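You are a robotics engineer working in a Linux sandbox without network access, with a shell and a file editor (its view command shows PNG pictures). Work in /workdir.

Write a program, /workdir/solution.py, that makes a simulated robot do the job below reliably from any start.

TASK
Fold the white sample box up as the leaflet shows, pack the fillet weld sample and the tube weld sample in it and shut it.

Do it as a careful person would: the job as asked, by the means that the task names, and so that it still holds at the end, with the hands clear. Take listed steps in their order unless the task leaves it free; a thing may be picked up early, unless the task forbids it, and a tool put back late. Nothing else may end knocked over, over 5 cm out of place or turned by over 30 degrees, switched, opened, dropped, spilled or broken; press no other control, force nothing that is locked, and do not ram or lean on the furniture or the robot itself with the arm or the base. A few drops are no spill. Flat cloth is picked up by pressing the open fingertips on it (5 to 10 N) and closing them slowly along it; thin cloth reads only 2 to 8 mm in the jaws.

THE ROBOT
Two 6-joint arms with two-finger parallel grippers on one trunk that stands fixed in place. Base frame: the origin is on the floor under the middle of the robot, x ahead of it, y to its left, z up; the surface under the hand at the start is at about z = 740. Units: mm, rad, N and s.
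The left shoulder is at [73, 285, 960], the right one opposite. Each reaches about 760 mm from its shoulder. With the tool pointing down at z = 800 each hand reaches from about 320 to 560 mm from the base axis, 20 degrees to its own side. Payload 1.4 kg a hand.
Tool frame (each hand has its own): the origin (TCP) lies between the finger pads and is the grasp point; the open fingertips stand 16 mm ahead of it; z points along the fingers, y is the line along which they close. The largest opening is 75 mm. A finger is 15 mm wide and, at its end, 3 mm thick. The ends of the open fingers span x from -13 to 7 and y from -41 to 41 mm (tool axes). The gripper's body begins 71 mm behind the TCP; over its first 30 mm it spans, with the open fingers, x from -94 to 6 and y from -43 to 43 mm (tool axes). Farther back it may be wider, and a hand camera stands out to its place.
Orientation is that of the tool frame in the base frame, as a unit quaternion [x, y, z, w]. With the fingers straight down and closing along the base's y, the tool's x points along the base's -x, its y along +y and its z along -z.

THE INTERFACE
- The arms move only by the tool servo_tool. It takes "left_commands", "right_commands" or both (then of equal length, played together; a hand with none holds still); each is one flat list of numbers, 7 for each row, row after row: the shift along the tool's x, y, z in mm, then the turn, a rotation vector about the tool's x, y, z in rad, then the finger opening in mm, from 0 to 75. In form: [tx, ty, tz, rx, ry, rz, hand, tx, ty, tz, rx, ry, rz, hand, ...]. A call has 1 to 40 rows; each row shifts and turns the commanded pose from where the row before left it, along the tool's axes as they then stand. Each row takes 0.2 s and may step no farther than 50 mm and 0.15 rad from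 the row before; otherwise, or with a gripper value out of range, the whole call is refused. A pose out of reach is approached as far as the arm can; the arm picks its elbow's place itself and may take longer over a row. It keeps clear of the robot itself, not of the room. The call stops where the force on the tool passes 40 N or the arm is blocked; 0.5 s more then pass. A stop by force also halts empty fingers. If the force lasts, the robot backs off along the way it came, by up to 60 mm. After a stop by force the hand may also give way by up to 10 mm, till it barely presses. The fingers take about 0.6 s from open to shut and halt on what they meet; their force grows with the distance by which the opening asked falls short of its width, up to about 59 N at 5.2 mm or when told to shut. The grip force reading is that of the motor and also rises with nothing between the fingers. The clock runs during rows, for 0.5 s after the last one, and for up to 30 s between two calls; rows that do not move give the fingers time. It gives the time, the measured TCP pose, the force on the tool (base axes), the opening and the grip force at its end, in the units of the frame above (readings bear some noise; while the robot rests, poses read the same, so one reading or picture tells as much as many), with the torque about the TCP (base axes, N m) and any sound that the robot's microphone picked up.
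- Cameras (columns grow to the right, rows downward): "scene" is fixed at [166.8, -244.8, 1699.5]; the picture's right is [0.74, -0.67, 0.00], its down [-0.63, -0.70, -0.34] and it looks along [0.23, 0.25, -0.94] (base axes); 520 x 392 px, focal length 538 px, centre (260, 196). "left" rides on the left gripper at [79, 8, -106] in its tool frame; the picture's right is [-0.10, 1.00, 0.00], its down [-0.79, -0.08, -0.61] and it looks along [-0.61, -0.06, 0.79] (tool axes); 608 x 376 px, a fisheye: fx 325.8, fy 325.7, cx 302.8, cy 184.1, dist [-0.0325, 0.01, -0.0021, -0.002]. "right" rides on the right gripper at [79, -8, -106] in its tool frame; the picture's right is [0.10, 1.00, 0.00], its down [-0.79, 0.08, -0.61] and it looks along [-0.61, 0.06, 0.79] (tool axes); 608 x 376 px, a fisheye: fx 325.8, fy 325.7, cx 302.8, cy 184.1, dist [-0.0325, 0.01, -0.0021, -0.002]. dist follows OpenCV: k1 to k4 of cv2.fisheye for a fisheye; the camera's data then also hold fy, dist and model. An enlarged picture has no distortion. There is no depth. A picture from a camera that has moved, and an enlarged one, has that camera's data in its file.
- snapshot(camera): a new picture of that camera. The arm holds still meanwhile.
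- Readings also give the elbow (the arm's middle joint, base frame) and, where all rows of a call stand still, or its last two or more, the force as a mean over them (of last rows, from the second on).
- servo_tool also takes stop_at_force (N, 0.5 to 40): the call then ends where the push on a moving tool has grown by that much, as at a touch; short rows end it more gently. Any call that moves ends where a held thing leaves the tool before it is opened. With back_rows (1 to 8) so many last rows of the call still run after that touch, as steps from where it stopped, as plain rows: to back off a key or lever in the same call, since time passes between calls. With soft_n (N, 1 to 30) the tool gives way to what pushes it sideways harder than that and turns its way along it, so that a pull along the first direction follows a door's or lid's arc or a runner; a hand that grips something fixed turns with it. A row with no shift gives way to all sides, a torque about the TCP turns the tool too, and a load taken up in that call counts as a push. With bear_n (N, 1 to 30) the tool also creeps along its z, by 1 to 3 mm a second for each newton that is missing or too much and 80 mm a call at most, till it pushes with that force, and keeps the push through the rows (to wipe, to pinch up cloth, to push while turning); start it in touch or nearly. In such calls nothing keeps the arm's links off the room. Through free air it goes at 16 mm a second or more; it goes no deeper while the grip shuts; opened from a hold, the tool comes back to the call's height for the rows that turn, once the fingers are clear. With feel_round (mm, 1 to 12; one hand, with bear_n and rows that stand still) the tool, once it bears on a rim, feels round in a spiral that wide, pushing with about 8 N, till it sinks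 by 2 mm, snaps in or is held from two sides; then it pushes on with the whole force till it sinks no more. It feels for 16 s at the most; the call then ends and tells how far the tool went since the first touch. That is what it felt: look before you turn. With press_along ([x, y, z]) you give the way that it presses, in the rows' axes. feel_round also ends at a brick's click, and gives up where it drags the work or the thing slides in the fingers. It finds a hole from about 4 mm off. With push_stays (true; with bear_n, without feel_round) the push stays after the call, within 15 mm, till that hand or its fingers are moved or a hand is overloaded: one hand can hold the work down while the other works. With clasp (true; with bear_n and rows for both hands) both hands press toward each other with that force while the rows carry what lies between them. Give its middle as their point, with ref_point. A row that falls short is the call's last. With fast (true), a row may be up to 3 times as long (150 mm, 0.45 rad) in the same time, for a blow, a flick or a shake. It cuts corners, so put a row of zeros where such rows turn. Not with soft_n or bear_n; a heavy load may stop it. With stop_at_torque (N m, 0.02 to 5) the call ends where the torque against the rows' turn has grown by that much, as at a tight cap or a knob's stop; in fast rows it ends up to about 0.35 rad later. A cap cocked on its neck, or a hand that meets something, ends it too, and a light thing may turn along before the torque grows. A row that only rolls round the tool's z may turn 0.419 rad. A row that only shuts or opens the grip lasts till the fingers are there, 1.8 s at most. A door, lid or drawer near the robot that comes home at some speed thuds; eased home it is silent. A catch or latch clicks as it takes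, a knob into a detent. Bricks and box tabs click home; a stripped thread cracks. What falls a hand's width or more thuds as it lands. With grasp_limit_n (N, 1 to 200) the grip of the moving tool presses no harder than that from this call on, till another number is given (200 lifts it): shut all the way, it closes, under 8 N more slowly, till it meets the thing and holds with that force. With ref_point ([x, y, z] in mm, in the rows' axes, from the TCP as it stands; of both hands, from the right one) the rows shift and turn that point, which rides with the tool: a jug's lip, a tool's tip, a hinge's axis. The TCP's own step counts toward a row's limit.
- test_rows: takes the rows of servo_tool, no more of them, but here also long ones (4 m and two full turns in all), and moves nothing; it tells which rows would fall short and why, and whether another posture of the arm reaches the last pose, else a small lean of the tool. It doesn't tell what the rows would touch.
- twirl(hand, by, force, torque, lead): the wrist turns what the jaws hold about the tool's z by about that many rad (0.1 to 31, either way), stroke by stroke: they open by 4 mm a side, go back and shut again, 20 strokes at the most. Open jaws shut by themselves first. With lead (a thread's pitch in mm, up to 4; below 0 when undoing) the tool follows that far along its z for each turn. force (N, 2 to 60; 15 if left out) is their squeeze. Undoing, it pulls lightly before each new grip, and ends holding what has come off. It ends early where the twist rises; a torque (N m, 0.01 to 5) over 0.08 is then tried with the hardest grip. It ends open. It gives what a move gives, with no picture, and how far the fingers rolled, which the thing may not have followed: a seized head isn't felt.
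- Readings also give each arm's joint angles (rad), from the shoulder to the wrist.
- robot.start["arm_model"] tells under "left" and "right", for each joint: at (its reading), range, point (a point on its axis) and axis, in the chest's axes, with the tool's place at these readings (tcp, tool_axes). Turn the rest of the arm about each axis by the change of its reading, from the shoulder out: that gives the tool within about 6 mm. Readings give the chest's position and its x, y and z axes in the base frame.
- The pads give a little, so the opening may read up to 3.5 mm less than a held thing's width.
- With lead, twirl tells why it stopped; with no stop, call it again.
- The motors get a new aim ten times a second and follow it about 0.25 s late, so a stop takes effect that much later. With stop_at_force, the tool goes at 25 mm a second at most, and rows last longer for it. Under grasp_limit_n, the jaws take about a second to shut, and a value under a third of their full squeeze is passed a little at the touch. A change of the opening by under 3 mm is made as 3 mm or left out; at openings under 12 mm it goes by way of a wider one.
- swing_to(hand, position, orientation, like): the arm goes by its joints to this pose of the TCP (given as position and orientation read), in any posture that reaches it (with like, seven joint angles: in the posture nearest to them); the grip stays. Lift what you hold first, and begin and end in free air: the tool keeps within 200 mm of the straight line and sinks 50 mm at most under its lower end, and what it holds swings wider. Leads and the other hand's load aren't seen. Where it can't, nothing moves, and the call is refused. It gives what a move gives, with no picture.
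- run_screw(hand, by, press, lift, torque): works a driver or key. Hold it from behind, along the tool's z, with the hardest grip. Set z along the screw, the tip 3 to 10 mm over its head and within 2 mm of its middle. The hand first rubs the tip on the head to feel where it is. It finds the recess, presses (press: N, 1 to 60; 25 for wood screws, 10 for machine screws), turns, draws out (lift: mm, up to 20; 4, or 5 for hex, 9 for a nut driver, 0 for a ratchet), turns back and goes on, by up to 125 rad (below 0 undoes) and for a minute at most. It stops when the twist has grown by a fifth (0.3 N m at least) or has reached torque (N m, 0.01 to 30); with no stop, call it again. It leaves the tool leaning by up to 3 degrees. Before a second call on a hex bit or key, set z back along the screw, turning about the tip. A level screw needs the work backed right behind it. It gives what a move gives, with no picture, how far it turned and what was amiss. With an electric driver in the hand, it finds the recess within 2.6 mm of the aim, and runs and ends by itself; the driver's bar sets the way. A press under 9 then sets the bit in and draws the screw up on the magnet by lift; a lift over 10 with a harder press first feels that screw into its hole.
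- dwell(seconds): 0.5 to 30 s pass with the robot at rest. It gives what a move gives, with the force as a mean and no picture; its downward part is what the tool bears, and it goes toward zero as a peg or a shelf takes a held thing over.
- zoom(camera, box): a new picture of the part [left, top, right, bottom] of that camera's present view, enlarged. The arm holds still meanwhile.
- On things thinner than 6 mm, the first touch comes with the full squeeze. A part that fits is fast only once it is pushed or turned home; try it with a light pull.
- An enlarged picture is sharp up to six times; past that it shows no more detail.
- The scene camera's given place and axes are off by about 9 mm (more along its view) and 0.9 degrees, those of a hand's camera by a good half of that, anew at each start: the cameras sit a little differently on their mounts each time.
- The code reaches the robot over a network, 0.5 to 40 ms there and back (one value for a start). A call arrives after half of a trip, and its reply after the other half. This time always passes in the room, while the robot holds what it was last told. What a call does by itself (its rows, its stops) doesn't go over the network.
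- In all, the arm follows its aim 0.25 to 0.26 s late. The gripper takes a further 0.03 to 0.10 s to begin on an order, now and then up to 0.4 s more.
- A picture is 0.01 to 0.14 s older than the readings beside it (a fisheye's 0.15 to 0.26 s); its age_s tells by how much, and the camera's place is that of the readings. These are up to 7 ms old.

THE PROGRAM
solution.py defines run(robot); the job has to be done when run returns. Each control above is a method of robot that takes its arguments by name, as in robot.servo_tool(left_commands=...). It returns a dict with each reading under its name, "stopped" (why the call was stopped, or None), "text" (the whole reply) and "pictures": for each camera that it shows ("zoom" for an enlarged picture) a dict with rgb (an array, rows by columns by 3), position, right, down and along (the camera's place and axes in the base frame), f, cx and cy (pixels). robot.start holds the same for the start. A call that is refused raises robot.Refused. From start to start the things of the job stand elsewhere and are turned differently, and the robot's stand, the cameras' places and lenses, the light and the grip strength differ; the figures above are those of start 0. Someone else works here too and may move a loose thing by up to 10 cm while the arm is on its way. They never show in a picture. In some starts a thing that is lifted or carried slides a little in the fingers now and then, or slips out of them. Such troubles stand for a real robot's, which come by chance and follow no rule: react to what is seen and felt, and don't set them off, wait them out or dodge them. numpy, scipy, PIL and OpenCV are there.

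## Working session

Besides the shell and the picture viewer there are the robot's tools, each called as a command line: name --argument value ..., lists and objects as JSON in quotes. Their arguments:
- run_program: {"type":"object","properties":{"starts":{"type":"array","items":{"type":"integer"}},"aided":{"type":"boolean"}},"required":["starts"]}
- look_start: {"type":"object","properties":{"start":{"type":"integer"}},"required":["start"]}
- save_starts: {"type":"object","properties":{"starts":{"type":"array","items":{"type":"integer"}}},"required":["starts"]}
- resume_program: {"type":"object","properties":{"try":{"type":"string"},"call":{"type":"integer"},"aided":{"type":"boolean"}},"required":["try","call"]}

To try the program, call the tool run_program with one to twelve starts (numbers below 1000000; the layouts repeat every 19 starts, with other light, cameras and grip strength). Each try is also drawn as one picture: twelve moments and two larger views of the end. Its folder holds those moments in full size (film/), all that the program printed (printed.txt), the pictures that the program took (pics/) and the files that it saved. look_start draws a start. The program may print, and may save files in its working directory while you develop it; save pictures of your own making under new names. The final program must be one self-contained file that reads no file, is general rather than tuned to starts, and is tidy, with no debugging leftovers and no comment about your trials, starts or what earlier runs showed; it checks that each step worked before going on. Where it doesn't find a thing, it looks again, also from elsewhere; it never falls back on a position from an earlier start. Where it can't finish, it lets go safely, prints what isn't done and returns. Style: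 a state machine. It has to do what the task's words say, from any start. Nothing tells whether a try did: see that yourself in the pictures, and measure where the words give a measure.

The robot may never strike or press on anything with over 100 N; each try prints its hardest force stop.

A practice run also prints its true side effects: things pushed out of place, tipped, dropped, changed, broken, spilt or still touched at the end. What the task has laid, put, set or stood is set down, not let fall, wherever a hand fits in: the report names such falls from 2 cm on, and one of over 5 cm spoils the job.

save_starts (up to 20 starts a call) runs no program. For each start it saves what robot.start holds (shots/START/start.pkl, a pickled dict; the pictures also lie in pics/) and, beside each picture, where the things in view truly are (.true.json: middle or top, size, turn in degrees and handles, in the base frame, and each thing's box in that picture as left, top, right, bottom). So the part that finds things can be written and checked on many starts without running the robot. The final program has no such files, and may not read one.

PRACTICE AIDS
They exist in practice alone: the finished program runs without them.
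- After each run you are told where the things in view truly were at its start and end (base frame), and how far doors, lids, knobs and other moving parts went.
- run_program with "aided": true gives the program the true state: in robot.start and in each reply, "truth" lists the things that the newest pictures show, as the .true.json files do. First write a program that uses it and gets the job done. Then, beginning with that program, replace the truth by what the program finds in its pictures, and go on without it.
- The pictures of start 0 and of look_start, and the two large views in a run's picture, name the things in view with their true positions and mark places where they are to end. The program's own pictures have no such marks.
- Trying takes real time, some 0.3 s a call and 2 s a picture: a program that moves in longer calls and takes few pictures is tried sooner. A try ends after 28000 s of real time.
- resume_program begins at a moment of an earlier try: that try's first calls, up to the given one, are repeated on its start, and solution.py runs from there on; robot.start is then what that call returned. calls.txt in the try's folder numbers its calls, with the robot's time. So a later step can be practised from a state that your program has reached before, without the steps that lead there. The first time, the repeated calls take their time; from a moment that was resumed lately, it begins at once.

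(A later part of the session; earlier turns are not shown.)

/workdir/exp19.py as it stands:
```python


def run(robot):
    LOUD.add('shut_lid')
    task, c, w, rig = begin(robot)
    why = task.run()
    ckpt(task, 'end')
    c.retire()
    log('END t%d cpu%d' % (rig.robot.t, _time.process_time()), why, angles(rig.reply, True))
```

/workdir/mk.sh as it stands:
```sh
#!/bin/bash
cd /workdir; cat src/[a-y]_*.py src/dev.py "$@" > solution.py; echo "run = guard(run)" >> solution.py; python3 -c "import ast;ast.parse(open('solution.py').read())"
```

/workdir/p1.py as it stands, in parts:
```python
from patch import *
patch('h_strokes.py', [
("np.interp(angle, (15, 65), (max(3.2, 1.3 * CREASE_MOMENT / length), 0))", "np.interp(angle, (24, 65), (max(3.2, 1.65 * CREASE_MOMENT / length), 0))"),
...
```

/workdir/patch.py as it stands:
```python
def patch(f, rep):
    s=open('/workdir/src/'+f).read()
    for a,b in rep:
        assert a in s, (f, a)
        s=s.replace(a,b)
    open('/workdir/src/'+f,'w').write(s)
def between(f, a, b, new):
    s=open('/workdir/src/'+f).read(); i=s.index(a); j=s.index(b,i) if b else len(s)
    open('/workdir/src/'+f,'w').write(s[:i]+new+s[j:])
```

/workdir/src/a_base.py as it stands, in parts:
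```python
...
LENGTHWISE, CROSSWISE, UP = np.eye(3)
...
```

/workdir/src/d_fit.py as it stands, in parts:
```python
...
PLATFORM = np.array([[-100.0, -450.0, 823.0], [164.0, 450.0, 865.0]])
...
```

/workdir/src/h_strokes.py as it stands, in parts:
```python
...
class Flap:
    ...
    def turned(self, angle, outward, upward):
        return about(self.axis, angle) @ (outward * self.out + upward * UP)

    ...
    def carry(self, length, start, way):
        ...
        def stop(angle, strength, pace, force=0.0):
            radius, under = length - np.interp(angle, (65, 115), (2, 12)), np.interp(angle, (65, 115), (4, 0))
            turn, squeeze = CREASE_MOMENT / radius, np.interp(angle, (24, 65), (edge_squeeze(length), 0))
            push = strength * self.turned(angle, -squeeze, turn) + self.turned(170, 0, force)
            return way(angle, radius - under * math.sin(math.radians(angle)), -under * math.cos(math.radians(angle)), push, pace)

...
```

```bash
cd /workdir && python3 - <<'E'
from patch import *
patch('h_strokes.py', [('''            push = strength * self.turned(angle, -squeeze, turn) + self.turned(170, 0, force)
''', '''            push = strength * self.turned(angle, -squeeze, turn) - force * UP - min(0.2 * force + 2.2 * (force > 10), 5) * self.out
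''')])
E
python3 - <<'E'
from patch import *
patch('h_strokes.py', [('''- force * UP - min(0.2 * force + 2.2 * (force > 10), 5) * self.out''', '''- force * UP - np.interp(force, (0, 8, 14), (0, 1.6, 5)) * self.out''')])
E
./mk.sh exp19.py
```

```text
(no output)
```

run_program --starts '[38,45,46,47,48,49,50,51,52,53]' --aided true

```text
start 38: the program ran to its end; ended at 1211 s after 616 calls; force stops 0; side effects: none; picture: runs/116_start38/film.png
truly, at the start (base frame, mm): white sample box middle [299.0, 5.0, 741.0], turned 30.0 degrees; fillet weld sample middle [330.0, -248.0, 749.0], turned 37.0 degrees; white sample box inside top [298.0, 6.0, 743.0], turned 30.0 degrees; tube weld sample middle [493.0, -227.0, 751.0], turned -8.0 degrees; white sample box inner wall middle [386.0, -147.0, 741.0], turned to -0.0 degrees (shut 90.0, open 0.0); white sample box left front ear middle [261.0, -141.0, 741.0], turned to -0.0 degrees (shut 90.0, open 0.0); white sample box wall top middle [370.0, -120.0, 741.0], turned to -0.0 degrees (shut 90.0, open 0.0); white sample box front wall middle [354.0, -92.0, 741.0], turned to -0.0 degrees (shut 90.0, open 0.0); white sample box right lid wing middle [272.0, 242.0, 741.0], turned to 0.0 degrees (shut 90.0, open 0.0); large ball finial middle [346.0, 570.0, 766.0], turned -90.0 degrees; white sample box lid flap middle [141.0, 280.0, 741.0], turned to 0.0 degrees (shut 90.0, open 0.0); small ball finial middle [416.0, 570.0, 760.0], turned -90.0 degrees; white sample box left side middle [207.0, -48.0, 741.0], turned to -0.0 degrees (shut 90.0, open 0.0); white sample box lid middle [191.0, 192.0, 741.0], turned to -0.0 degrees (shut 90.0, open 0.0); large ball finial middle [346.0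, 640.0, 766.0], turned -90.0 degrees; white sample box right front ear middle [444.0, -36.0, 741.0], turned to -0.0 degrees (shut 90.0, open 0.0)
truly, at the end (base frame, mm): white sample box middle [444.0, -70.0, 741.0], turned 15.0 degrees; tube weld sample middle [474.0, -59.0, 754.0], turned 105.0 degrees; white sample box wall top middle [464.0, -146.0, 800.0], turned to 77.5 degrees (shut 90.0, open 0.0); large ball finial middle [346.0, 570.0, 766.0], turned -90.0 degrees; white sample box front wall middle [465.0, -149.0, 771.0], turned to 89.7 degrees (shut 90.0, open 0.0); white sample box left side middle [371.0, -90.0, 771.0], turned to 90.9 degrees (shut 90.0, open 0.0); white sample box inner wall middle [463.0, -143.0, 772.0], turned to 101.6 degrees (shut 90.0, open 0.0); white sample box left lid wing middle [374.0, -85.0, 776.0], turned to 90.1 degrees (shut 90.0, open 0.0); white sample box lid flap middle [462.0, -138.0, 773.0], turned to 87.1 degrees (shut 90.0, open 0.0); small ball finial middle [416.0, 570.0, 760.0], turned -90.0 degrees; white sample box lid middle [442.0, -64.0, 799.0], turned to 92.8 degrees (shut 90.0, open 0.0); white sample box right front ear middle [510.0, -134.0, 771.0], turned to 89.6 degrees (shut 90.0, open 0.0); large ball finial middle [346.0, 640.0, 766.0], turned -90.0 degrees; small ball finial middle [481.0, 605.0, 760.0], turned -90.0 degrees; white sample box left back ear middle [379.0, -7.0, 770.0], turned to 89.7 degrees (shut 90.0, open 0.0); white sample box back wall middle [423.0, 9.0, 771.0], turned to 87.9 degrees (shut 90.0, open 0.0)
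truly, parts that move: white sample box inner wall turns from 90 (shut) to 0 (open) degrees: -0 at the start, -0 to 124.8 on the way, 101.6 at the end; white sample box left front ear turns from 90 (shut) to 0 (open) degrees: -0 at the start, -36.8 to 172 on the way, 89.6 at the end; white sample box wall top turns from 90 (shut) to 0 (open) degrees: -0 at the start, -0.2 to 80.2 on the way, 77.5 at the end; white sample box front wall turns from 90 (shut) to 0 (open) degrees: -0 at the start, -1.1 to 90.9 on the way, 89.7 at the end; white sample box right lid wing turns from 90 (shut) to 0 (open) degrees: 0 at the start, 0 to 172 on the way, 89.4 at the end; white sample box lid flap turns from 90 (shut) to 0 (open) degrees: 0 at the start, 0 to 138.2 on the way, 87.1 at the end; white sample box left side turns from 90 (shut) to 0 (open) degrees: -0 at the start, -0 to 151.4 on the way, 90.9 at the end; white sample box lid turns from 90 (shut) to 0 (open) degrees: -0 at the start, -0.1 to 92.8 on the way, 92.8 at the end

start 45: the program ran to its end; ended at 1194 s after 646 calls; force stops 0; side effects: none; picture: runs/116_start45/film.png
truly, at the start (base frame, mm): white sample box middle [388.0, 127.0, 741.0], turned -6.0 degrees; fillet weld sample middle [502.0, -119.0, 749.0], turned -79.0 degrees; white sample box inside top [388.0, 129.0, 743.0], turned -6.0 degrees; tube weld sample middle [623.0, -99.0, 751.0], turned 14.0 degrees; white sample box inner wall middle [371.0, -47.0, 741.0], turned to -0.0 degrees (shut 90.0, open 0.0); white sample box wall top middle [374.0, -16.0, 741.0], turned to -0.0 degrees (shut 90.0, open 0.0); white sample box front wall middle [377.0, 17.0, 741.0], turned to -0.0 degrees (shut 90.0, open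 0.0); white sample box left front ear middle [272.0, 30.0, 741.0], turned to -0.0 degrees (shut 90.0, open 0.0); white sample box left side middle [283.0, 137.0, 741.0], turned to -0.0 degrees (shut 90.0, open 0.0); white sample box left back ear middle [294.0, 244.0, 741.0], turned to 0.0 degrees (shut 90.0, open 0.0); white sample box back wall middle [399.0, 237.0, 741.0], turned to -0.0 degrees (shut 90.0, open 0.0); white sample box right front ear middle [482.0, 9.0, 741.0], turned to -0.0 degrees (shut 90.0, open 0.0); white sample box left lid wing middle [316.0, 355.0, 741.0], turned to 0.0 degrees (shut 90.0, open 0.0); white sample box lid middle [410.0, 342.0, 741.0], turned to 0.0 degrees (shut 90.0, open 0.0); white sample box right side middle [493.0, 116.0, 741.0], turned to -0.0 degrees (shut 90.0, open 0.0); white sample box right back ear middle [504.0, 223.0, 741.0], turned to 0.0 degrees (shut 90.0, open 0.0)
truly, at the end (base frame, mm): white sample box wall top middle [416.0, -214.0, 800.0], turned to 83.2 degrees (shut 90.0, open 0.0); white sample box front wall middle [416.0, -218.0, 771.0], turned to 89.6 degrees (shut 90.0, open 0.0); white sample box inner wall middle [416.0, -210.0, 772.0], turned to 96.0 degrees (shut 90.0, open 0.0); white sample box lid flap middle [416.0, -206.0, 769.0], turned to 85.7 degrees (shut 90.0, open 0.0); white sample box left side middle [340.0, -135.0, 771.0], turned to 91.0 degrees (shut 90.0, open 0.0); white sample box left lid wing middle [344.0, -131.0, 774.0], turned to 90.2 degrees (shut 90.0, open 0.0); white sample box lid middle [416.0, -129.0, 796.0], turned to 94.2 degrees (shut 90.0, open 0.0); white sample box right side middle [493.0, -136.0, 771.0], turned to 89.8 degrees (shut 90.0,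 open 0.0); white sample box left back ear middle [370.0, -58.0, 770.0], turned to 91.5 degrees (shut 90.0, open 0.0); white sample box back wall middle [416.0, -53.0, 771.0], turned to 88.1 degrees (shut 90.0, open 0.0); large ball finial middle [496.0, 670.0, 766.0], turned -90.0 degrees
truly, parts that move: white sample box inner wall turns from 90 (shut) to 0 (open) degrees: -0 at the start, -0 to 111.5 on the way, 96 at the end; white sample box wall top turns from 90 (shut) to 0 (open) degrees: -0 at the start, -0.3 to 97.9 on the way, 83.2 at the end; white sample box front wall turns from 90 (shut) to 0 (open) degrees: -0 at the start, -0 to 90.6 on the way, 89.6 at the end; white sample box left front ear turns from 90 (shut) to 0 (open) degrees: -0 at the start, -71.4 to 172 on the way, 89.6 at the end; white sample box left side turns from 90 (shut) to 0 (open) degrees: -0 at the start, -0 to 159.4 on the way, 91 at the end; white sample box left back ear turns from 90 (shut) to 0 (open) degrees: 0 at the start, -71.2 to 172 on the way, 91.5 at the end; white sample box back wall turns from 90 (shut) to 0 (open) degrees: -0 at the start, -0.8 to 90.5 on the way, 88.1 at the end; white sample box right front ear turns from 90 (shut) to 0 (open) degrees: -0 at the start, -71.2 to 172 on the way, 89.6 at the end

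start 46: the program ran to its end; ended at 1376 s after 755 calls; force stops 0; side effects: none; picture: runs/116_start46/film.png
truly, at the start (base frame, mm): white sample box middle [445.0, 154.0, 741.0], turned -10.0 degrees; fillet weld sample middle [326.0, -121.0, 749.0], turned 7.0 degrees; white sample box inside top [446.0, 156.0, 743.0], turned -10.0 degrees; tube weld sample middle [582.0, -92.0, 751.0], turned -48.0 degrees; white sample box inner wall middle [415.0, -18.0, 741.0], turned to -0.0 degrees (shut 90.0, open 0.0); white sample box wall top middle [421.0, 13.0, 741.0], turned to -0.0 degrees (shut 90.0, open 0.0); white sample box left front ear middle [323.0, 66.0, 741.0], turned to -0.0 degrees (shut 90.0, open 0.0); white sample box front wall middle [427.0, 45.0, 741.0], turned to -0.0 degrees (shut 90.0, open 0.0); white sample box left side middle [341.0, 172.0, 741.0], turned to -0.0 degrees (shut 90.0, open 0.0); white sample box left back ear middle [360.0, 278.0, 741.0], turned to 0.0 degrees (shut 90.0, open 0.0); white sample box right front ear middle [531.0, 30.0, 741.0], turned to -0.0 degrees (shut 90.0, open 0.0); white sample box back wall middle [464.0, 263.0, 741.0], turned to -0.0 degrees (shut 90.0, open 0.0); white sample box left lid wing middle [390.0, 387.0, 741.0], turned to 0.0 degrees (shut 90.0, open 0.0); white sample box right side middle [550.0, 136.0, 741.0], turned to -0.0 degrees (shut 90.0, open 0.0); white sample box lid middle [483.0, 367.0, 741.0], turned to 0.0 degrees (shut 90.0, open 0.0); white sample box right back ear middle [568.0, 242.0, 741.0], turned to 0.0 degrees (shut 90.0, open 0.0)
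truly, at the end (base frame, mm): white sample box middle [436.0, -104.0, 741.0], turned 9.0 degrees; white sample box wall top middle [448.0, -181.0, 800.0], turned to 83.5 degrees (shut 90.0, open 0.0); white sample box front wall middle [449.0, -184.0, 771.0], turned to 89.6 degrees (shut 90.0, open 0.0); white sample box inner wall middle [447.0, -177.0, 772.0], turned to 95.7 degrees (shut 90.0, open 0.0); white sample box lid flap middle [447.0, -173.0, 771.0], turned to 86.4 degrees (shut 90.0, open 0.0); white sample box left side middle [360.0, -116.0, 771.0], turned to 89.8 degrees (shut 90.0, open 0.0); white sample box left lid wing middle [364.0, -111.0, 775.0], turned to 90.8 degrees (shut 90.0, open 0.0); white sample box lid middle [434.0, -97.0, 798.0], turned to 93.5 degrees (shut 90.0, open 0.0); white sample box left back ear middle [377.0, -34.0, 771.0], turned to 89.5 degrees (shut 90.0, open 0.0); white sample box right side middle [510.0, -92.0, 771.0], turned to 91.3 degrees (shut 90.0, open 0.0); white sample box back wall middle [422.0, -22.0, 771.0], turned to 87.9 degrees (shut 90.0, open 0.0); large ball finial middle [446.0, 620.0, 766.0], turned -90.0 degrees; small ball finial middle [516.0, 620.0, 760.0], turned -90.0 degrees
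truly, parts that move: white sample box inner wall turns from 90 (shut) to 0 (open) degrees: -0 at the start, -0 to 113.3 on the way, 95.7 at the end; white sample box wall top turns from 90 (shut) to 0 (open) degrees: -0 at the start, -0.3 to 98.2 on the way, 83.5 at the end; white sample box left front ear turns from 90 (shut) to 0 (open) degrees: -0 at the start, -73.3 to 172 on the way, 89.6 at the end; white sample box front wall turns from 90 (shut) to 0 (open) degrees: -0 at the start, -1.3 to 90.6 on the way, 89.6 at the end; white sample box left side turns from 90 (shut) to 0 (open) degrees: -0 at the start, -0 to 159.7 on the way, 89.8 at the end; white sample box left back ear turns from 90 (shut) to 0 (open) degrees: 0 at the start, -70.7 to 172 on the way, 89.5 at the end; white sample box right front ear turns from 90 (shut) to 0 (open) degrees: -0 at the start, -56.7 to 172 on the way, 89.6 at the end; white sample box back wall turns from 90 (shut) to 0 (open) degrees: -0 at the start, -1.9 to 90.5 on the way, 87.9 at the end

start 47: the program ran to its end; ended at 1563 s after 699 calls; force stops 1, the hardest at 46 N; side effects: none; picture: runs/116_start47/film.png
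truly, at the start (base frame, mm): white sample box middle [389.0, 110.0, 741.0], turned -13.0 degrees; fillet weld sample middle [457.0, -309.0, 749.0], turned 82.0 degrees; white sample box inside top [389.0, 112.0, 743.0], turned -13.0 degrees; tube weld sample middle [314.0, -231.0, 751.0], turned -67.0 degrees; white sample box left lid wing middle [348.0, 346.0, 741.0], turned to 0.0 degrees (shut 90.0, open 0.0); large ball finial middle [396.0, 570.0, 766.0], turned -90.0 degrees; white sample box inner wall middle [348.0, -60.0, 741.0], turned to -0.0 degrees (shut 90.0, open 0.0); white sample box lid flap middle [462.0, 419.0, 741.0], turned to 0.0 degrees (shut 90.0, open 0.0); white sample box lid middle [439.0, 321.0, 741.0], turned to 0.0 degrees (shut 90.0, open 0.0); white sample box left back ear middle [311.0, 239.0, 741.0], turned to 0.0 degrees (shut 90.0, open 0.0); white sample box wall top middle [356.0, -29.0, 741.0], turned to -0.0 degrees (shut 90.0, open 0.0); small ball finial middle [466.0, 570.0, 760.0], turned -90.0 degrees; large ball finial middle [396.0, 640.0, 766.0], turned -90.0 degrees; white sample box front wall middle [363.0, 2.0, 741.0], turned to -0.0 degrees (shut 90.0, open 0.0); white sample box back wall middle [414.0, 218.0, 741.0], turned to -0.0 degrees (shut 90.0, open 0.0); white sample box right front ear middle [467.0, -19.0, 741.0], turned to -0.0 degrees (shut 90.0, open 0.0)
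truly, at the end (base frame, mm): white sample box middle [382.0, -199.0, 741.0], turned -5.0 degrees; white sample box wall top middle [376.0, -277.0, 800.0], turned to 84.5 degrees (shut 90.0, open 0.0); white sample box front wall middle [376.0, -280.0, 771.0], turned to 89.5 degrees (shut 90.0, open 0.0); white sample box inner wall middle [376.0, -273.0, 771.0], turned to 94.8 degrees (shut 90.0, open 0.0); white sample box lid flap middle [377.0, -269.0, 769.0], turned to 85.6 degrees (shut 90.0, open 0.0); white sample box lid middle [383.0, -192.0, 796.0], turned to 94.3 degrees (shut 90.0, open 0.0); white sample box left side middle [306.0, -193.0, 771.0], turned to 89.7 degrees (shut 90.0, open 0.0); white sample box left lid wing middle [311.0, -188.0, 774.0], turned to 89.9 degrees (shut 90.0, open 0.0); white sample box right side middle [459.0, -205.0, 771.0], turned to 90.0 degrees (shut 90.0, open 0.0); white sample box back wall middle [389.0, -116.0, 771.0], turned to 88.0 degrees (shut 90.0, open 0.0); large ball finial middle [396.0, 570.0, 766.0], turned -90.0 degrees; small ball finial middle [466.0, 570.0, 760.0], turned -90.0 degrees; small ball finial middle [466.0, 640.0, 760.0], turned -90.0 degrees; small ball finial middle [531.0, 605.0, 760.0], turned -90.0 degrees
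truly, parts that move: white sample box left lid wing turns from 90 (shut) to 0 (open) degrees: 0 at the start, 0 to 172 on the way, 89.9 at the end; white sample box inner wall turns from 90 (shut) to 0 (open) degrees: -0 at the start, -0 to 113.8 on the way, 94.8 at the end; white sample box lid flap turns from 90 (shut) to 0 (open) degrees: 0 at the start, 0 to 143.7 on the way, 85.6 at the end; white sample box lid turns from 90 (shut) to 0 (open) degrees: 0 at the start, -0.7 to 94.3 on the way, 94.3 at the end; white sample box left back ear turns from 90 (shut) to 0 (open) degrees: 0 at the start, -36.4 to 172 on the way, 89.7 at the end; white sample box wall top turns from 90 (shut) to 0 (open) degrees: -0 at the start, -0.1 to 97 on the way, 84.5 at the end; white sample box front wall turns from 90 (shut) to 0 (open) degrees: -0 at the start, -1.9 to 90.5 on the way, 89.5 at the end; white sample box back wall turns from 90 (shut) to 0 (open) degrees: -0 at the start, -1.3 to 90.5 on the way, 88 at the end

start 48: the program ran to its end; ended at 1407 s after 782 calls; force stops 1, the hardest at 45 N; side effects: none; picture: runs/116_start48/film.png
truly, at the start (base frame, mm): white sample box middle [456.0, 177.0, 741.0], turned 26.0 degrees; fillet weld sample middle [399.0, -90.0, 749.0], turned 151.0 degrees; white sample box inside top [455.0, 178.0, 743.0], turned 26.0 degrees; tube weld sample middle [439.0, -203.0, 751.0], turned -163.0 degrees; white sample box lid flap middle [316.0, 461.0, 741.0], turned to 0.0 degrees (shut 90.0, open 0.0); white sample box left lid wing middle [274.0, 332.0, 741.0], turned to 0.0 degrees (shut 90.0, open 0.0); white sample box lid middle [360.0, 371.0, 741.0], turned to 0.0 degrees (shut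 90.0, open 0.0); white sample box right lid wing middle [444.0, 415.0, 741.0], turned to 0.0 degrees (shut 90.0, open 0.0); large ball finial middle [396.0, 670.0, 766.0], turned -90.0 degrees; white sample box left front ear middle [408.0, 34.0, 741.0], turned to -0.0 degrees (shut 90.0, open 0.0); white sample box back wall middle [407.0, 276.0, 741.0], turned to -0.0 degrees (shut 90.0, open 0.0); white sample box left back ear middle [314.0, 227.0, 741.0], turned to 0.0 degrees (shut 90.0, open 0.0); small ball finial middle [466.0, 670.0, 760.0], turned -90.0 degrees; large ball finial middle [396.0, 740.0, 766.0], turned -90.0 degrees; white sample box right back ear middle [503.0, 320.0, 741.0], turned to 0.0 degrees (shut 90.0, open 0.0); white sample box left side middle [361.0, 130.0, 741.0], turned to -0.0 degrees (shut 90.0, open 0.0)
truly, at the end (base frame, mm): white sample box middle [382.0, -169.0, 741.0], turned 0.0 degrees; white sample box wall top middle [382.0, -248.0, 800.0], turned to 81.8 degrees (shut 90.0, open 0.0); white sample box lid flap middle [382.0, -240.0, 779.0], turned to 88.8 degrees (shut 90.0, open 0.0); white sample box front wall middle [382.0, -251.0, 771.0], turned to 89.6 degrees (shut 90.0, open 0.0); white sample box inner wall middle [382.0, -244.0, 772.0], turned to 97.4 degrees (shut 90.0, open 0.0); white sample box left lid wing middle [310.0, -167.0, 779.0], turned to 90.6 degrees (shut 90.0, open 0.0); white sample box left side middle [305.0, -170.0, 771.0], turned to 89.5 degrees (shut 90.0, open 0.0); white sample box lid middle [382.0, -162.0, 801.0], turned to 90.8 degrees (shut 90.0, open 0.0); white sample box right side middle [459.0, -169.0, 771.0], turned to 89.1 degrees (shut 90.0, open 0.0); white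 sample box left back ear middle [334.0, -92.0, 771.0], turned to 90.1 degrees (shut 90.0, open 0.0); white sample box back wall middle [381.0, -87.0, 771.0], turned to 87.8 degrees (shut 90.0, open 0.0); small ball finial middle [466.0, 670.0, 760.0], turned -90.0 degrees
truly, parts that move: white sample box lid flap turns from 90 (shut) to 0 (open) degrees: 0 at the start, 0 to 141.8 on the way, 88.8 at the end; white sample box left lid wing turns from 90 (shut) to 0 (open) degrees: 0 at the start, 0 to 172 on the way, 90.6 at the end; white sample box lid turns from 90 (shut) to 0 (open) degrees: 0 at the start, -0.3 to 90.8 on the way, 90.8 at the end; white sample box right lid wing turns from 90 (shut) to 0 (open) degrees: 0 at the start, 0 to 172 on the way, 91.1 at the end; white sample box left front ear turns from 90 (shut) to 0 (open) degrees: -0 at the start, -77.4 to 172 on the way, 89.6 at the end; white sample box back wall turns from 90 (shut) to 0 (open) degrees: -0 at the start, -1.1 to 90.5 on the way, 87.8 at the end; white sample box left back ear turns from 90 (shut) to 0 (open) degrees: 0 at the start, -76 to 172 on the way, 90.1 at the end; white sample box right back ear turns from 90 (shut) to 0 (open) degrees: 0 at the start, -75.5 to 172 on the way, 90.2 at the end

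start 49: the program ran to its end; ended at 1225 s after 623 calls; force stops 0; side effects: none; picture: runs/116_start49/film.png
truly, at the start (base frame, mm): white sample box middle [522.0, 235.0, 741.0], turned 25.0 degrees; fillet weld sample middle [391.0, -262.0, 749.0], turned -161.0 degrees; white sample box inside top [521.0, 237.0, 743.0], turned 25.0 degrees; tube weld sample middle [490.0, -171.0, 751.0], turned -103.0 degrees; white sample box left side middle [426.0, 191.0, 741.0], turned to -0.0 degrees (shut 90.0, open 0.0); white sample box left back ear middle [381.0, 288.0, 741.0], turned to 0.0 degrees (shut 90.0, open 0.0); white sample box left front ear middle [472.0, 93.0, 741.0], turned to -0.0 degrees (shut 90.0, open 0.0); white sample box back wall middle [475.0, 336.0, 741.0], turned to -0.0 degrees (shut 90.0, open 0.0); white sample box left lid wing middle [343.0, 394.0, 741.0], turned to 0.0 degrees (shut 90.0, open 0.0); white sample box front wall middle [569.0, 135.0, 741.0], turned to -0.0 degrees (shut 90.0, open 0.0); white sample box lid middle [430.0, 431.0, 741.0], turned to 0.0 degrees (shut 90.0, open 0.0); white sample box wall top middle [583.0, 106.0, 741.0], turned to -0.0 degrees (shut 90.0, open 0.0); white sample box inner wall middle [596.0, 77.0, 741.0], turned to -0.0 degrees (shut 90.0, open 0.0); white sample box right side middle [618.0, 280.0, 741.0], turned to -0.0 degrees (shut 90.0, open 0.0); white sample box right back ear middle [572.0, 378.0, 741.0], turned to 0.0 degrees (shut 90.0, open 0.0); white sample box right front ear middle [663.0, 183.0, 741.0], turned to -0.0 degrees (shut 90.0, open 0.0)
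truly, at the end (base frame, mm): white sample box wall top middle [344.0, -237.0, 800.0], turned to 83.9 degrees (shut 90.0, open 0.0); white sample box left front ear middle [297.0, -231.0, 770.0], turned to 89.6 degrees (shut 90.0, open 0.0); white sample box front wall middle [343.0, -240.0, 771.0], turned to 89.6 degrees (shut 90.0, open 0.0); white sample box inner wall middle [344.0, -233.0, 772.0], turned to 95.4 degrees (shut 90.0, open 0.0); white sample box lid flap middle [345.0, -229.0, 773.0], turned to 86.9 degrees (shut 90.0, open 0.0); white sample box lid middle [354.0, -152.0, 798.0], turned to 93.0 degrees (shut 90.0, open 0.0); white sample box left lid wing middle [282.0, -146.0, 776.0], turned to 89.8 degrees (shut 90.0, open 0.0); white sample box left side middle [277.0, -150.0, 771.0], turned to 90.2 degrees (shut 90.0, open 0.0); white sample box right side middle [429.0, -168.0, 771.0], turned to 89.5 degrees (shut 90.0, open 0.0); white sample box back wall middle [363.0, -77.0, 771.0], turned to 87.9 degrees (shut 90.0, open 0.0); large ball finial middle [446.0, 620.0, 766.0], turned -90.0 degrees; small ball finial middle [516.0, 620.0, 760.0], turned -90.0 degrees; large ball finial middle [446.0, 690.0, 766.0], turned -90.0 degrees
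truly, parts that move: white sample box left side turns from 90 (shut) to 0 (open) degrees: -0 at the start, -0 to 150.9 on the way, 90.2 at the end; white sample box left back ear turns from 90 (shut) to 0 (open) degrees: 0 at the start, -35.5 to 172 on the way, 89.8 at the end; white sample box left front ear turns from 90 (shut) to 0 (open) degrees: -0 at the start, -44.5 to 172 on the way, 89.6 at the end; white sample box back wall turns from 90 (shut) to 0 (open) degrees: -0 at the start, -0.9 to 90.5 on the way, 87.9 at the end; white sample box left lid wing turns from 90 (shut) to 0 (open) degrees: 0 at the start, 0 to 172 on the way, 89.8 at the end; white sample box front wall turns from 90 (shut) to 0 (open) degrees: -0 at the start, -0 to 90.5 on the way, 89.6 at the end; white sample box lid turns from 90 (shut) to 0 (open) degrees: 0 at the start, -0.4 to 93 on the way, 93 at the end; white sample box wall top turns from 90 (shut) to 0 (open) degrees: -0 at the start, -0.2 to 97.1 on the way, 83.9 at the end

start 50: the program ran to its end; ended at 1118 s after 599 calls; force stops 0; side effects: none; picture: runs/116_start50/film.png
truly, at the start (base frame, mm): white sample box middle [295.0, 54.0, 741.0], turned 19.0 degrees; fillet weld sample middle [500.0, -217.0, 749.0], turned 67.0 degrees; white sample box inside top [294.0, 56.0, 743.0], turned 19.0 degrees; tube weld sample middle [545.0, -108.0, 751.0], turned -10.0 degrees; white sample box inner wall middle [353.0, -111.0, 741.0], turned to -0.0 degrees (shut 90.0, open 0.0); white sample box wall top middle [342.0, -81.0, 741.0], turned to -0.0 degrees (shut 90.0, open 0.0); white sample box right side middle [395.0, 89.0, 741.0], turned to -0.0 degrees (shut 90.0, open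 0.0); white sample box back wall middle [259.0, 159.0, 741.0], turned to -0.0 degrees (shut 90.0, open 0.0); white sample box front wall middle [331.0, -50.0, 741.0], turned to -0.0 degrees (shut 90.0, open 0.0); white sample box right back ear middle [359.0, 191.0, 741.0], turned to 0.0 degrees (shut 90.0, open 0.0); white sample box left front ear middle [231.0, -82.0, 741.0], turned to -0.0 degrees (shut 90.0, open 0.0); white sample box left side middle [195.0, 20.0, 741.0], turned to -0.0 degrees (shut 90.0, open 0.0); white sample box right front ear middle [430.0, -12.0, 741.0], turned to -0.0 degrees (shut 90.0, open 0.0); white sample box left back ear middle [160.0, 121.0, 741.0], turned to 0.0 degrees (shut 90.0, open 0.0); white sample box lid middle [224.0, 259.0, 741.0], turned to -0.0 degrees (shut 90.0, open 0.0); white sample box right lid wing middle [312.0, 293.0, 741.0], turned to 0.0 degrees (shut 90.0, open 0.0)
truly, at the end (base frame, mm): white sample box middle [407.0, -171.0, 741.0], turned 0.0 degrees; fillet weld sample middle [439.0, -167.0, 752.0], turned 90.0 degrees; white sample box inside top [407.0, -169.0, 743.0], turned 0.0 degrees; white sample box wall top middle [407.0, -249.0, 800.0], turned to 82.0 degrees (shut 90.0, open 0.0); white sample box front wall middle [407.0, -252.0, 771.0], turned to 89.6 degrees (shut 90.0, open 0.0); white sample box inner wall middle [407.0, -245.0, 772.0], turned to 97.2 degrees (shut 90.0, open 0.0); white sample box lid flap middle [407.0, -241.0, 771.0], turned to 86.5 degrees (shut 90.0, open 0.0); white sample box left side middle [330.0, -171.0, 771.0], turned to 89.7 degrees (shut 90.0, open 0.0); white sample box left lid wing middle [335.0, -167.0, 775.0], turned to 90.1 degrees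 (shut 90.0, open 0.0); white sample box lid middle [407.0, -164.0, 797.0], turned to 93.5 degrees (shut 90.0, open 0.0); white sample box right lid wing middle [478.0, -166.0, 775.0], turned to 91.0 degrees (shut 90.0, open 0.0); white sample box right side middle [483.0, -170.0, 771.0], turned to 89.7 degrees (shut 90.0, open 0.0); white sample box left back ear middle [359.0, -92.0, 771.0], turned to 89.7 degrees (shut 90.0, open 0.0); large ball finial middle [396.0, 570.0, 766.0], turned -90.0 degrees; white sample box back wall middle [406.0, -88.0, 771.0], turned to 88.1 degrees (shut 90.0, open 0.0); white sample box right back ear middle [453.0, -93.0, 771.0], turned to 91.8 degrees (shut 90.0, open 0.0)
truly, parts that move: white sample box inner wall turns from 90 (shut) to 0 (open) degrees: -0 at the start, -0 to 110.6 on the way, 97.2 at the end; white sample box wall top turns from 90 (shut) to 0 (open) degrees: -0 at the start, -0.3 to 97.3 on the way, 82 at the end; white sample box right side turns from 90 (shut) to 0 (open) degrees: -0 at the start, -0 to 160.5 on the way, 89.7 at the end; white sample box back wall turns from 90 (shut) to 0 (open) degrees: -0 at the start, -0.6 to 90.5 on the way, 88.1 at the end; white sample box front wall turns from 90 (shut) to 0 (open) degrees: -0 at the start, -0.2 to 90.5 on the way, 89.6 at the end; white sample box right back ear turns from 90 (shut) to 0 (open) degrees: 0 at the start, -75.7 to 172 on the way, 91.8 at the end; white sample box left front ear turns from 90 (shut) to 0 (open) degrees: -0 at the start, -40.4 to 172 on the way, 89.6 at the end; white sample box left side turns from 90 (shut) to 0 (open) degrees: -0 at the start, -0 to 149.9 on the way, 89.7 at the end

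start 51: the program ran to its end; ended at 1436 s after 723 calls; force stops 0; side effects: none; picture: runs/116_start51/film.png
truly, at the start (base frame, mm): white sample box middle [450.0, 164.0, 741.0], turned -28.0 degrees; fillet weld sample middle [539.0, -214.0, 749.0], turned 129.0 degrees; white sample box inside top [451.0, 166.0, 743.0], turned -28.0 degrees; tube weld sample middle [302.0, -114.0, 751.0], turned 162.0 degrees; white sample box left front ear middle [306.0, 120.0, 741.0], turned to -0.0 degrees (shut 90.0, open 0.0); white sample box left side middle [357.0, 214.0, 741.0], turned to -0.0 degrees (shut 90.0, open 0.0); white sample box front wall middle [397.0, 67.0, 741.0], turned to -0.0 degrees (shut 90.0, open 0.0); white sample box wall top middle [382.0, 38.0, 741.0], turned to -0.0 degrees (shut 90.0, open 0.0); white sample box inner wall middle [367.0, 10.0, 741.0], turned to -0.0 degrees (shut 90.0, open 0.0); white sample box left back ear middle [409.0, 309.0, 741.0], turned to 0.0 degrees (shut 90.0, open 0.0); white sample box right front ear middle [492.0, 19.0, 741.0], turned to -0.0 degrees (shut 90.0, open 0.0); white sample box back wall middle [503.0, 261.0, 741.0], turned to -0.0 degrees (shut 90.0, open 0.0); white sample box right side middle [543.0, 114.0, 741.0], turned to -0.0 degrees (shut 90.0, open 0.0); white sample box right back ear middle [594.0, 208.0, 741.0], turned to 0.0 degrees (shut 90.0, open 0.0); white sample box left lid wing middle [472.0, 402.0, 741.0], turned to 0.0 degrees (shut 90.0, open 0.0); white sample box lid middle [553.0, 354.0, 741.0], turned to 0.0 degrees (shut 90.0, open 0.0)
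truly, at the end (base frame, mm): white sample box wall top middle [433.0, -175.0, 800.0], turned to 84.7 degrees (shut 90.0, open 0.0); white sample box front wall middle [433.0, -179.0, 771.0], turned to 89.6 degrees (shut 90.0, open 0.0); white sample box inner wall middle [432.0, -172.0, 771.0], turned to 94.6 degrees (shut 90.0, open 0.0); white sample box left side middle [347.0, -107.0, 771.0], turned to 91.3 degrees (shut 90.0, open 0.0); white sample box left lid wing middle [351.0, -102.0, 774.0], turned to 89.9 degrees (shut 90.0, open 0.0); white sample box lid middle [422.0, -90.0, 796.0], turned to 94.5 degrees (shut 90.0, open 0.0); white sample box left back ear middle [367.0, -25.0, 770.0], turned to 89.5 degrees (shut 90.0, open 0.0); white sample box right side middle [498.0, -88.0, 771.0], turned to 90.9 degrees (shut 90.0, open 0.0); white sample box back wall middle [412.0, -15.0, 771.0], turned to 88.0 degrees (shut 90.0, open 0.0); large ball finial middle [446.0, 670.0, 766.0], turned -90.0 degrees
truly, parts that move: white sample box left front ear turns from 90 (shut) to 0 (open) degrees: -0 at the start, -50.4 to 172 on the way, 90 at the end; white sample box left side turns from 90 (shut) to 0 (open) degrees: -0 at the start, -0 to 152.6 on the way, 91.3 at the end; white sample box front wall turns from 90 (shut) to 0 (open) degrees: -0 at the start, -0.7 to 90.6 on the way, 89.6 at the end; white sample box wall top turns from 90 (shut) to 0 (open) degrees: -0 at the start, -0.3 to 97.8 on the way, 84.7 at the end; white sample box inner wall turns from 90 (shut) to 0 (open) degrees: -0 at the start, -0 to 111.8 on the way, 94.6 at the end; white sample box left back ear turns from 90 (shut) to 0 (open) degrees: 0 at the start, -41.1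 to 172 on the way, 89.5 at the end; white sample box right front ear turns from 90 (shut) to 0 (open) degrees: -0 at the start, -76.6 to 172 on the way, 89.7 at the end; white sample box back wall turns from 90 (shut) to 0 (open) degrees: -0 at the start, -1.2 to 90.5 on the way, 88 at the end

start 52: the program ran to its end; ended at 1484 s after 801 calls; force stops 0; side effects: none; picture: runs/116_start52/film.png
truly, at the start (base frame, mm): white sample box middle [320.0, 123.0, 741.0], turned 47.0 degrees; fillet weld sample middle [470.0, -144.0, 749.0], turned 115.0 degrees; white sample box inside top [319.0, 124.0, 743.0], turned 47.0 degrees; tube weld sample middle [522.0, -62.0, 751.0], turned 93.0 degrees; white sample box right side middle [392.0, 201.0, 741.0], turned to -0.0 degrees (shut 90.0, open 0.0); white sample box right back ear middle [313.0, 274.0, 741.0], turned to 0.0 degrees (shut 90.0, open 0.0); white sample box right front ear middle [471.0, 127.0, 741.0], turned to -0.0 degrees (shut 90.0, open 0.0); white sample box back wall middle [239.0, 198.0, 741.0], turned to -0.0 degrees (shut 90.0, open 0.0); white sample box front wall middle [402.0, 48.0, 741.0], turned to -0.0 degrees (shut 90.0, open 0.0); white sample box wall top middle [425.0, 26.0, 741.0], turned to -0.0 degrees (shut 90.0, open 0.0); white sample box left side middle [249.0, 46.0, 741.0], turned to -0.0 degrees (shut 90.0, open 0.0); white sample box inner wall middle [449.0, 4.0, 741.0], turned to -0.0 degrees (shut 90.0, open 0.0); white sample box left back ear middle [170.0, 119.0, 741.0], turned to 0.0 degrees (shut 90.0, open 0.0); white sample box left front ear middle [328.0, -28.0, 741.0], turned to -0.0 degrees (shut 90.0, open 0.0);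 white sample box right lid wing middle [223.0, 342.0, 741.0], turned to 0.0 degrees (shut 90.0, open 0.0); white sample box lid middle [162.0, 270.0, 741.0], turned to 0.0 degrees (shut 90.0, open 0.0)
truly, at the end (base frame, mm): leaflet middle [454.0, 464.0, 873.0], turned -56.0 degrees; white sample box wall top middle [481.0, -180.0, 800.0], turned to 80.4 degrees (shut 90.0, open 0.0); white sample box left side middle [385.0, -127.0, 771.0], turned to 89.2 degrees (shut 90.0, open 0.0); white sample box left lid wing middle [389.0, -123.0, 778.0], turned to 89.7 degrees (shut 90.0, open 0.0); white sample box front wall middle [482.0, -183.0, 771.0], turned to 89.6 degrees (shut 90.0, open 0.0); white sample box lid flap middle [479.0, -172.0, 777.0], turned to 88.5 degrees (shut 90.0, open 0.0); white sample box inner wall middle [480.0, -176.0, 772.0], turned to 98.8 degrees (shut 90.0, open 0.0); white sample box lid middle [457.0, -98.0, 800.0], turned to 91.3 degrees (shut 90.0, open 0.0); white sample box back wall middle [435.0, -26.0, 771.0], turned to 88.0 degrees (shut 90.0, open 0.0); white sample box right side middle [532.0, -83.0, 771.0], turned to 89.2 degrees (shut 90.0, open 0.0); small ball finial middle [-3.0, 591.0, 760.0], turned -45.0 degrees; large ball finial middle [-52.0, 542.0, 766.0], turned -45.0 degrees
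truly, parts that move: white sample box right side turns from 90 (shut) to 0 (open) degrees: -0 at the start, -0 to 150.8 on the way, 89.2 at the end; white sample box right back ear turns from 90 (shut) to 0 (open) degrees: 0 at the start, -44.1 to 172 on the way, 91.6 at the end; white sample box right front ear turns from 90 (shut) to 0 (open) degrees: -0 at the start, -36.5 to 172 on the way, 89.6 at the end; white sample box back wall turns from 90 (shut) to 0 (open) degrees: -0 at the start, -0.8 to 90.5 on the way, 88 at the end; white sample box front wall turns from 90 (shut) to 0 (open) degrees: -0 at the start, -2.2 to 90.6 on the way, 89.6 at the end; white sample box wall top turns from 90 (shut) to 0 (open) degrees: -0 at the start, -0.3 to 97.6 on the way, 80.4 at the end; white sample box left side turns from 90 (shut) to 0 (open) degrees: -0 at the start, -0 to 151.4 on the way, 89.2 at the end; white sample box inner wall turns from 90 (shut) to 0 (open) degrees: -0 at the start, -0 to 112.7 on the way, 98.8 at the end

start 53: the program ran to its end; ended at 1099 s after 620 calls; force stops 0; side effects: none; picture: runs/116_start53/film.png
truly, at the start (base frame, mm): white sample box middle [432.0, 170.0, 741.0], turned -17.0 degrees; fillet weld sample middle [362.0, -130.0, 749.0], turned -110.0 degrees; white sample box inside top [432.0, 172.0, 743.0], turned -17.0 degrees; tube weld sample middle [561.0, -171.0, 751.0], turned 179.0 degrees; white sample box left front ear middle [300.0, 98.0, 741.0], turned to -0.0 degrees (shut 90.0, open 0.0); white sample box left side middle [331.0, 201.0, 741.0], turned to -0.0 degrees (shut 90.0, open 0.0); white sample box front wall middle [400.0, 64.0, 741.0], turned to -0.0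 degrees (shut 90.0, open 0.0); white sample box wall top middle [390.0, 33.0, 741.0], turned to -0.0 degrees (shut 90.0, open 0.0); white sample box inner wall middle [381.0, 3.0, 741.0], turned to -0.0 degrees (shut 90.0, open 0.0); white sample box left back ear middle [362.0, 304.0, 741.0], turned to 0.0 degrees (shut 90.0, open 0.0); white sample box back wall middle [464.0, 276.0, 741.0], turned to -0.0 degrees (shut 90.0, open 0.0); white sample box right front ear middle [502.0, 37.0, 741.0], turned to -0.0 degrees (shut 90.0, open 0.0); white sample box right side middle [533.0, 139.0, 741.0], turned to -0.0 degrees (shut 90.0, open 0.0); white sample box right back ear middle [564.0, 242.0, 741.0], turned to 0.0 degrees (shut 90.0, open 0.0); white sample box left lid wing middle [406.0, 408.0, 741.0], turned to 0.0 degrees (shut 90.0, open 0.0); white sample box lid middle [495.0, 377.0, 741.0], turned to 0.0 degrees (shut 90.0, open 0.0)
truly, at the end (base frame, mm): white sample box middle [363.0, 185.0, 741.0], turned -13.0 degrees; fillet weld sample middle [347.0, 149.0, 752.0], turned 168.0 degrees; white sample box inside top [363.0, 186.0, 743.0], turned -13.0 degrees; tube weld sample middle [536.0, -151.0, 751.0], turned -179.0 degrees; white sample box left back ear middle [333.0, 270.0, 771.0], turned to 92.7 degrees (shut 90.0, open 0.0); white sample box left side middle [288.0, 202.0, 771.0], turned to 88.8 degrees (shut 90.0, open 0.0); white sample box left lid wing middle [320.0, 420.0, 742.0], turned to 0.1 degrees (shut 90.0, open 0.0); white sample box back wall middle [387.0, 293.0, 742.0], turned to 0.0 degrees (shut 90.0, open 0.0); white sample box right back ear middle [425.0, 247.0, 770.0], turned to 97.2 degrees (shut 90.0, open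 0.0); white sample box lid middle [411.0, 395.0, 742.0], turned to -0.0 degrees (shut 90.0, open 0.0); white sample box wall top middle [345.0, 108.0, 800.0], turned to 81.5 degrees (shut 90.0, open 0.0); white sample box right side middle [437.0, 168.0, 771.0], turned to 91.2 degrees (shut 90.0, open 0.0); white sample box inner wall middle [346.0, 112.0, 772.0], turned to 97.7 degrees (shut 90.0, open 0.0); white sample box front wall middle [344.0, 105.0, 771.0], turned to 89.6 degrees (shut 90.0, open 0.0); white sample box lid flap middle [434.0, 494.0, 742.0], turned to 0.0 degrees (shut 90.0, open 0.0); white sample box right lid wing middle [504.0, 378.0, 742.0], turned to 0.1 degrees (shut 90.0, open 0.0)
truly, parts that move: white sample box left front ear turns from 90 (shut) to 0 (open) degrees: -0 at the start, -73.1 to 172 on the way, 89.6 at the end; white sample box left side turns from 90 (shut) to 0 (open) degrees: -0 at the start, -0 to 159.7 on the way, 88.8 at the end; white sample box front wall turns from 90 (shut) to 0 (open) degrees: -0 at the start, -1.1 to 90.6 on the way, 89.6 at the end; white sample box wall top turns from 90 (shut) to 0 (open) degrees: -0 at the start, -0.3 to 97.8 on the way, 81.5 at the end; white sample box inner wall turns from 90 (shut) to 0 (open) degrees: -0 at the start, -0 to 109.5 on the way, 97.7 at the end; white sample box left back ear turns from 90 (shut) to 0 (open) degrees: 0 at the start, -71.5 to 172 on the way, 92.7 at the end; white sample box back wall turns from 90 (shut) to 0 (open) degrees: -0 at the start, -0.5 to 0.7 on the way, 0 at the end; white sample box right front ear turns from 90 (shut) to 0 (open) degrees: -0 at the start, -76.9 to 172 on the way, 89.6 at the end
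```

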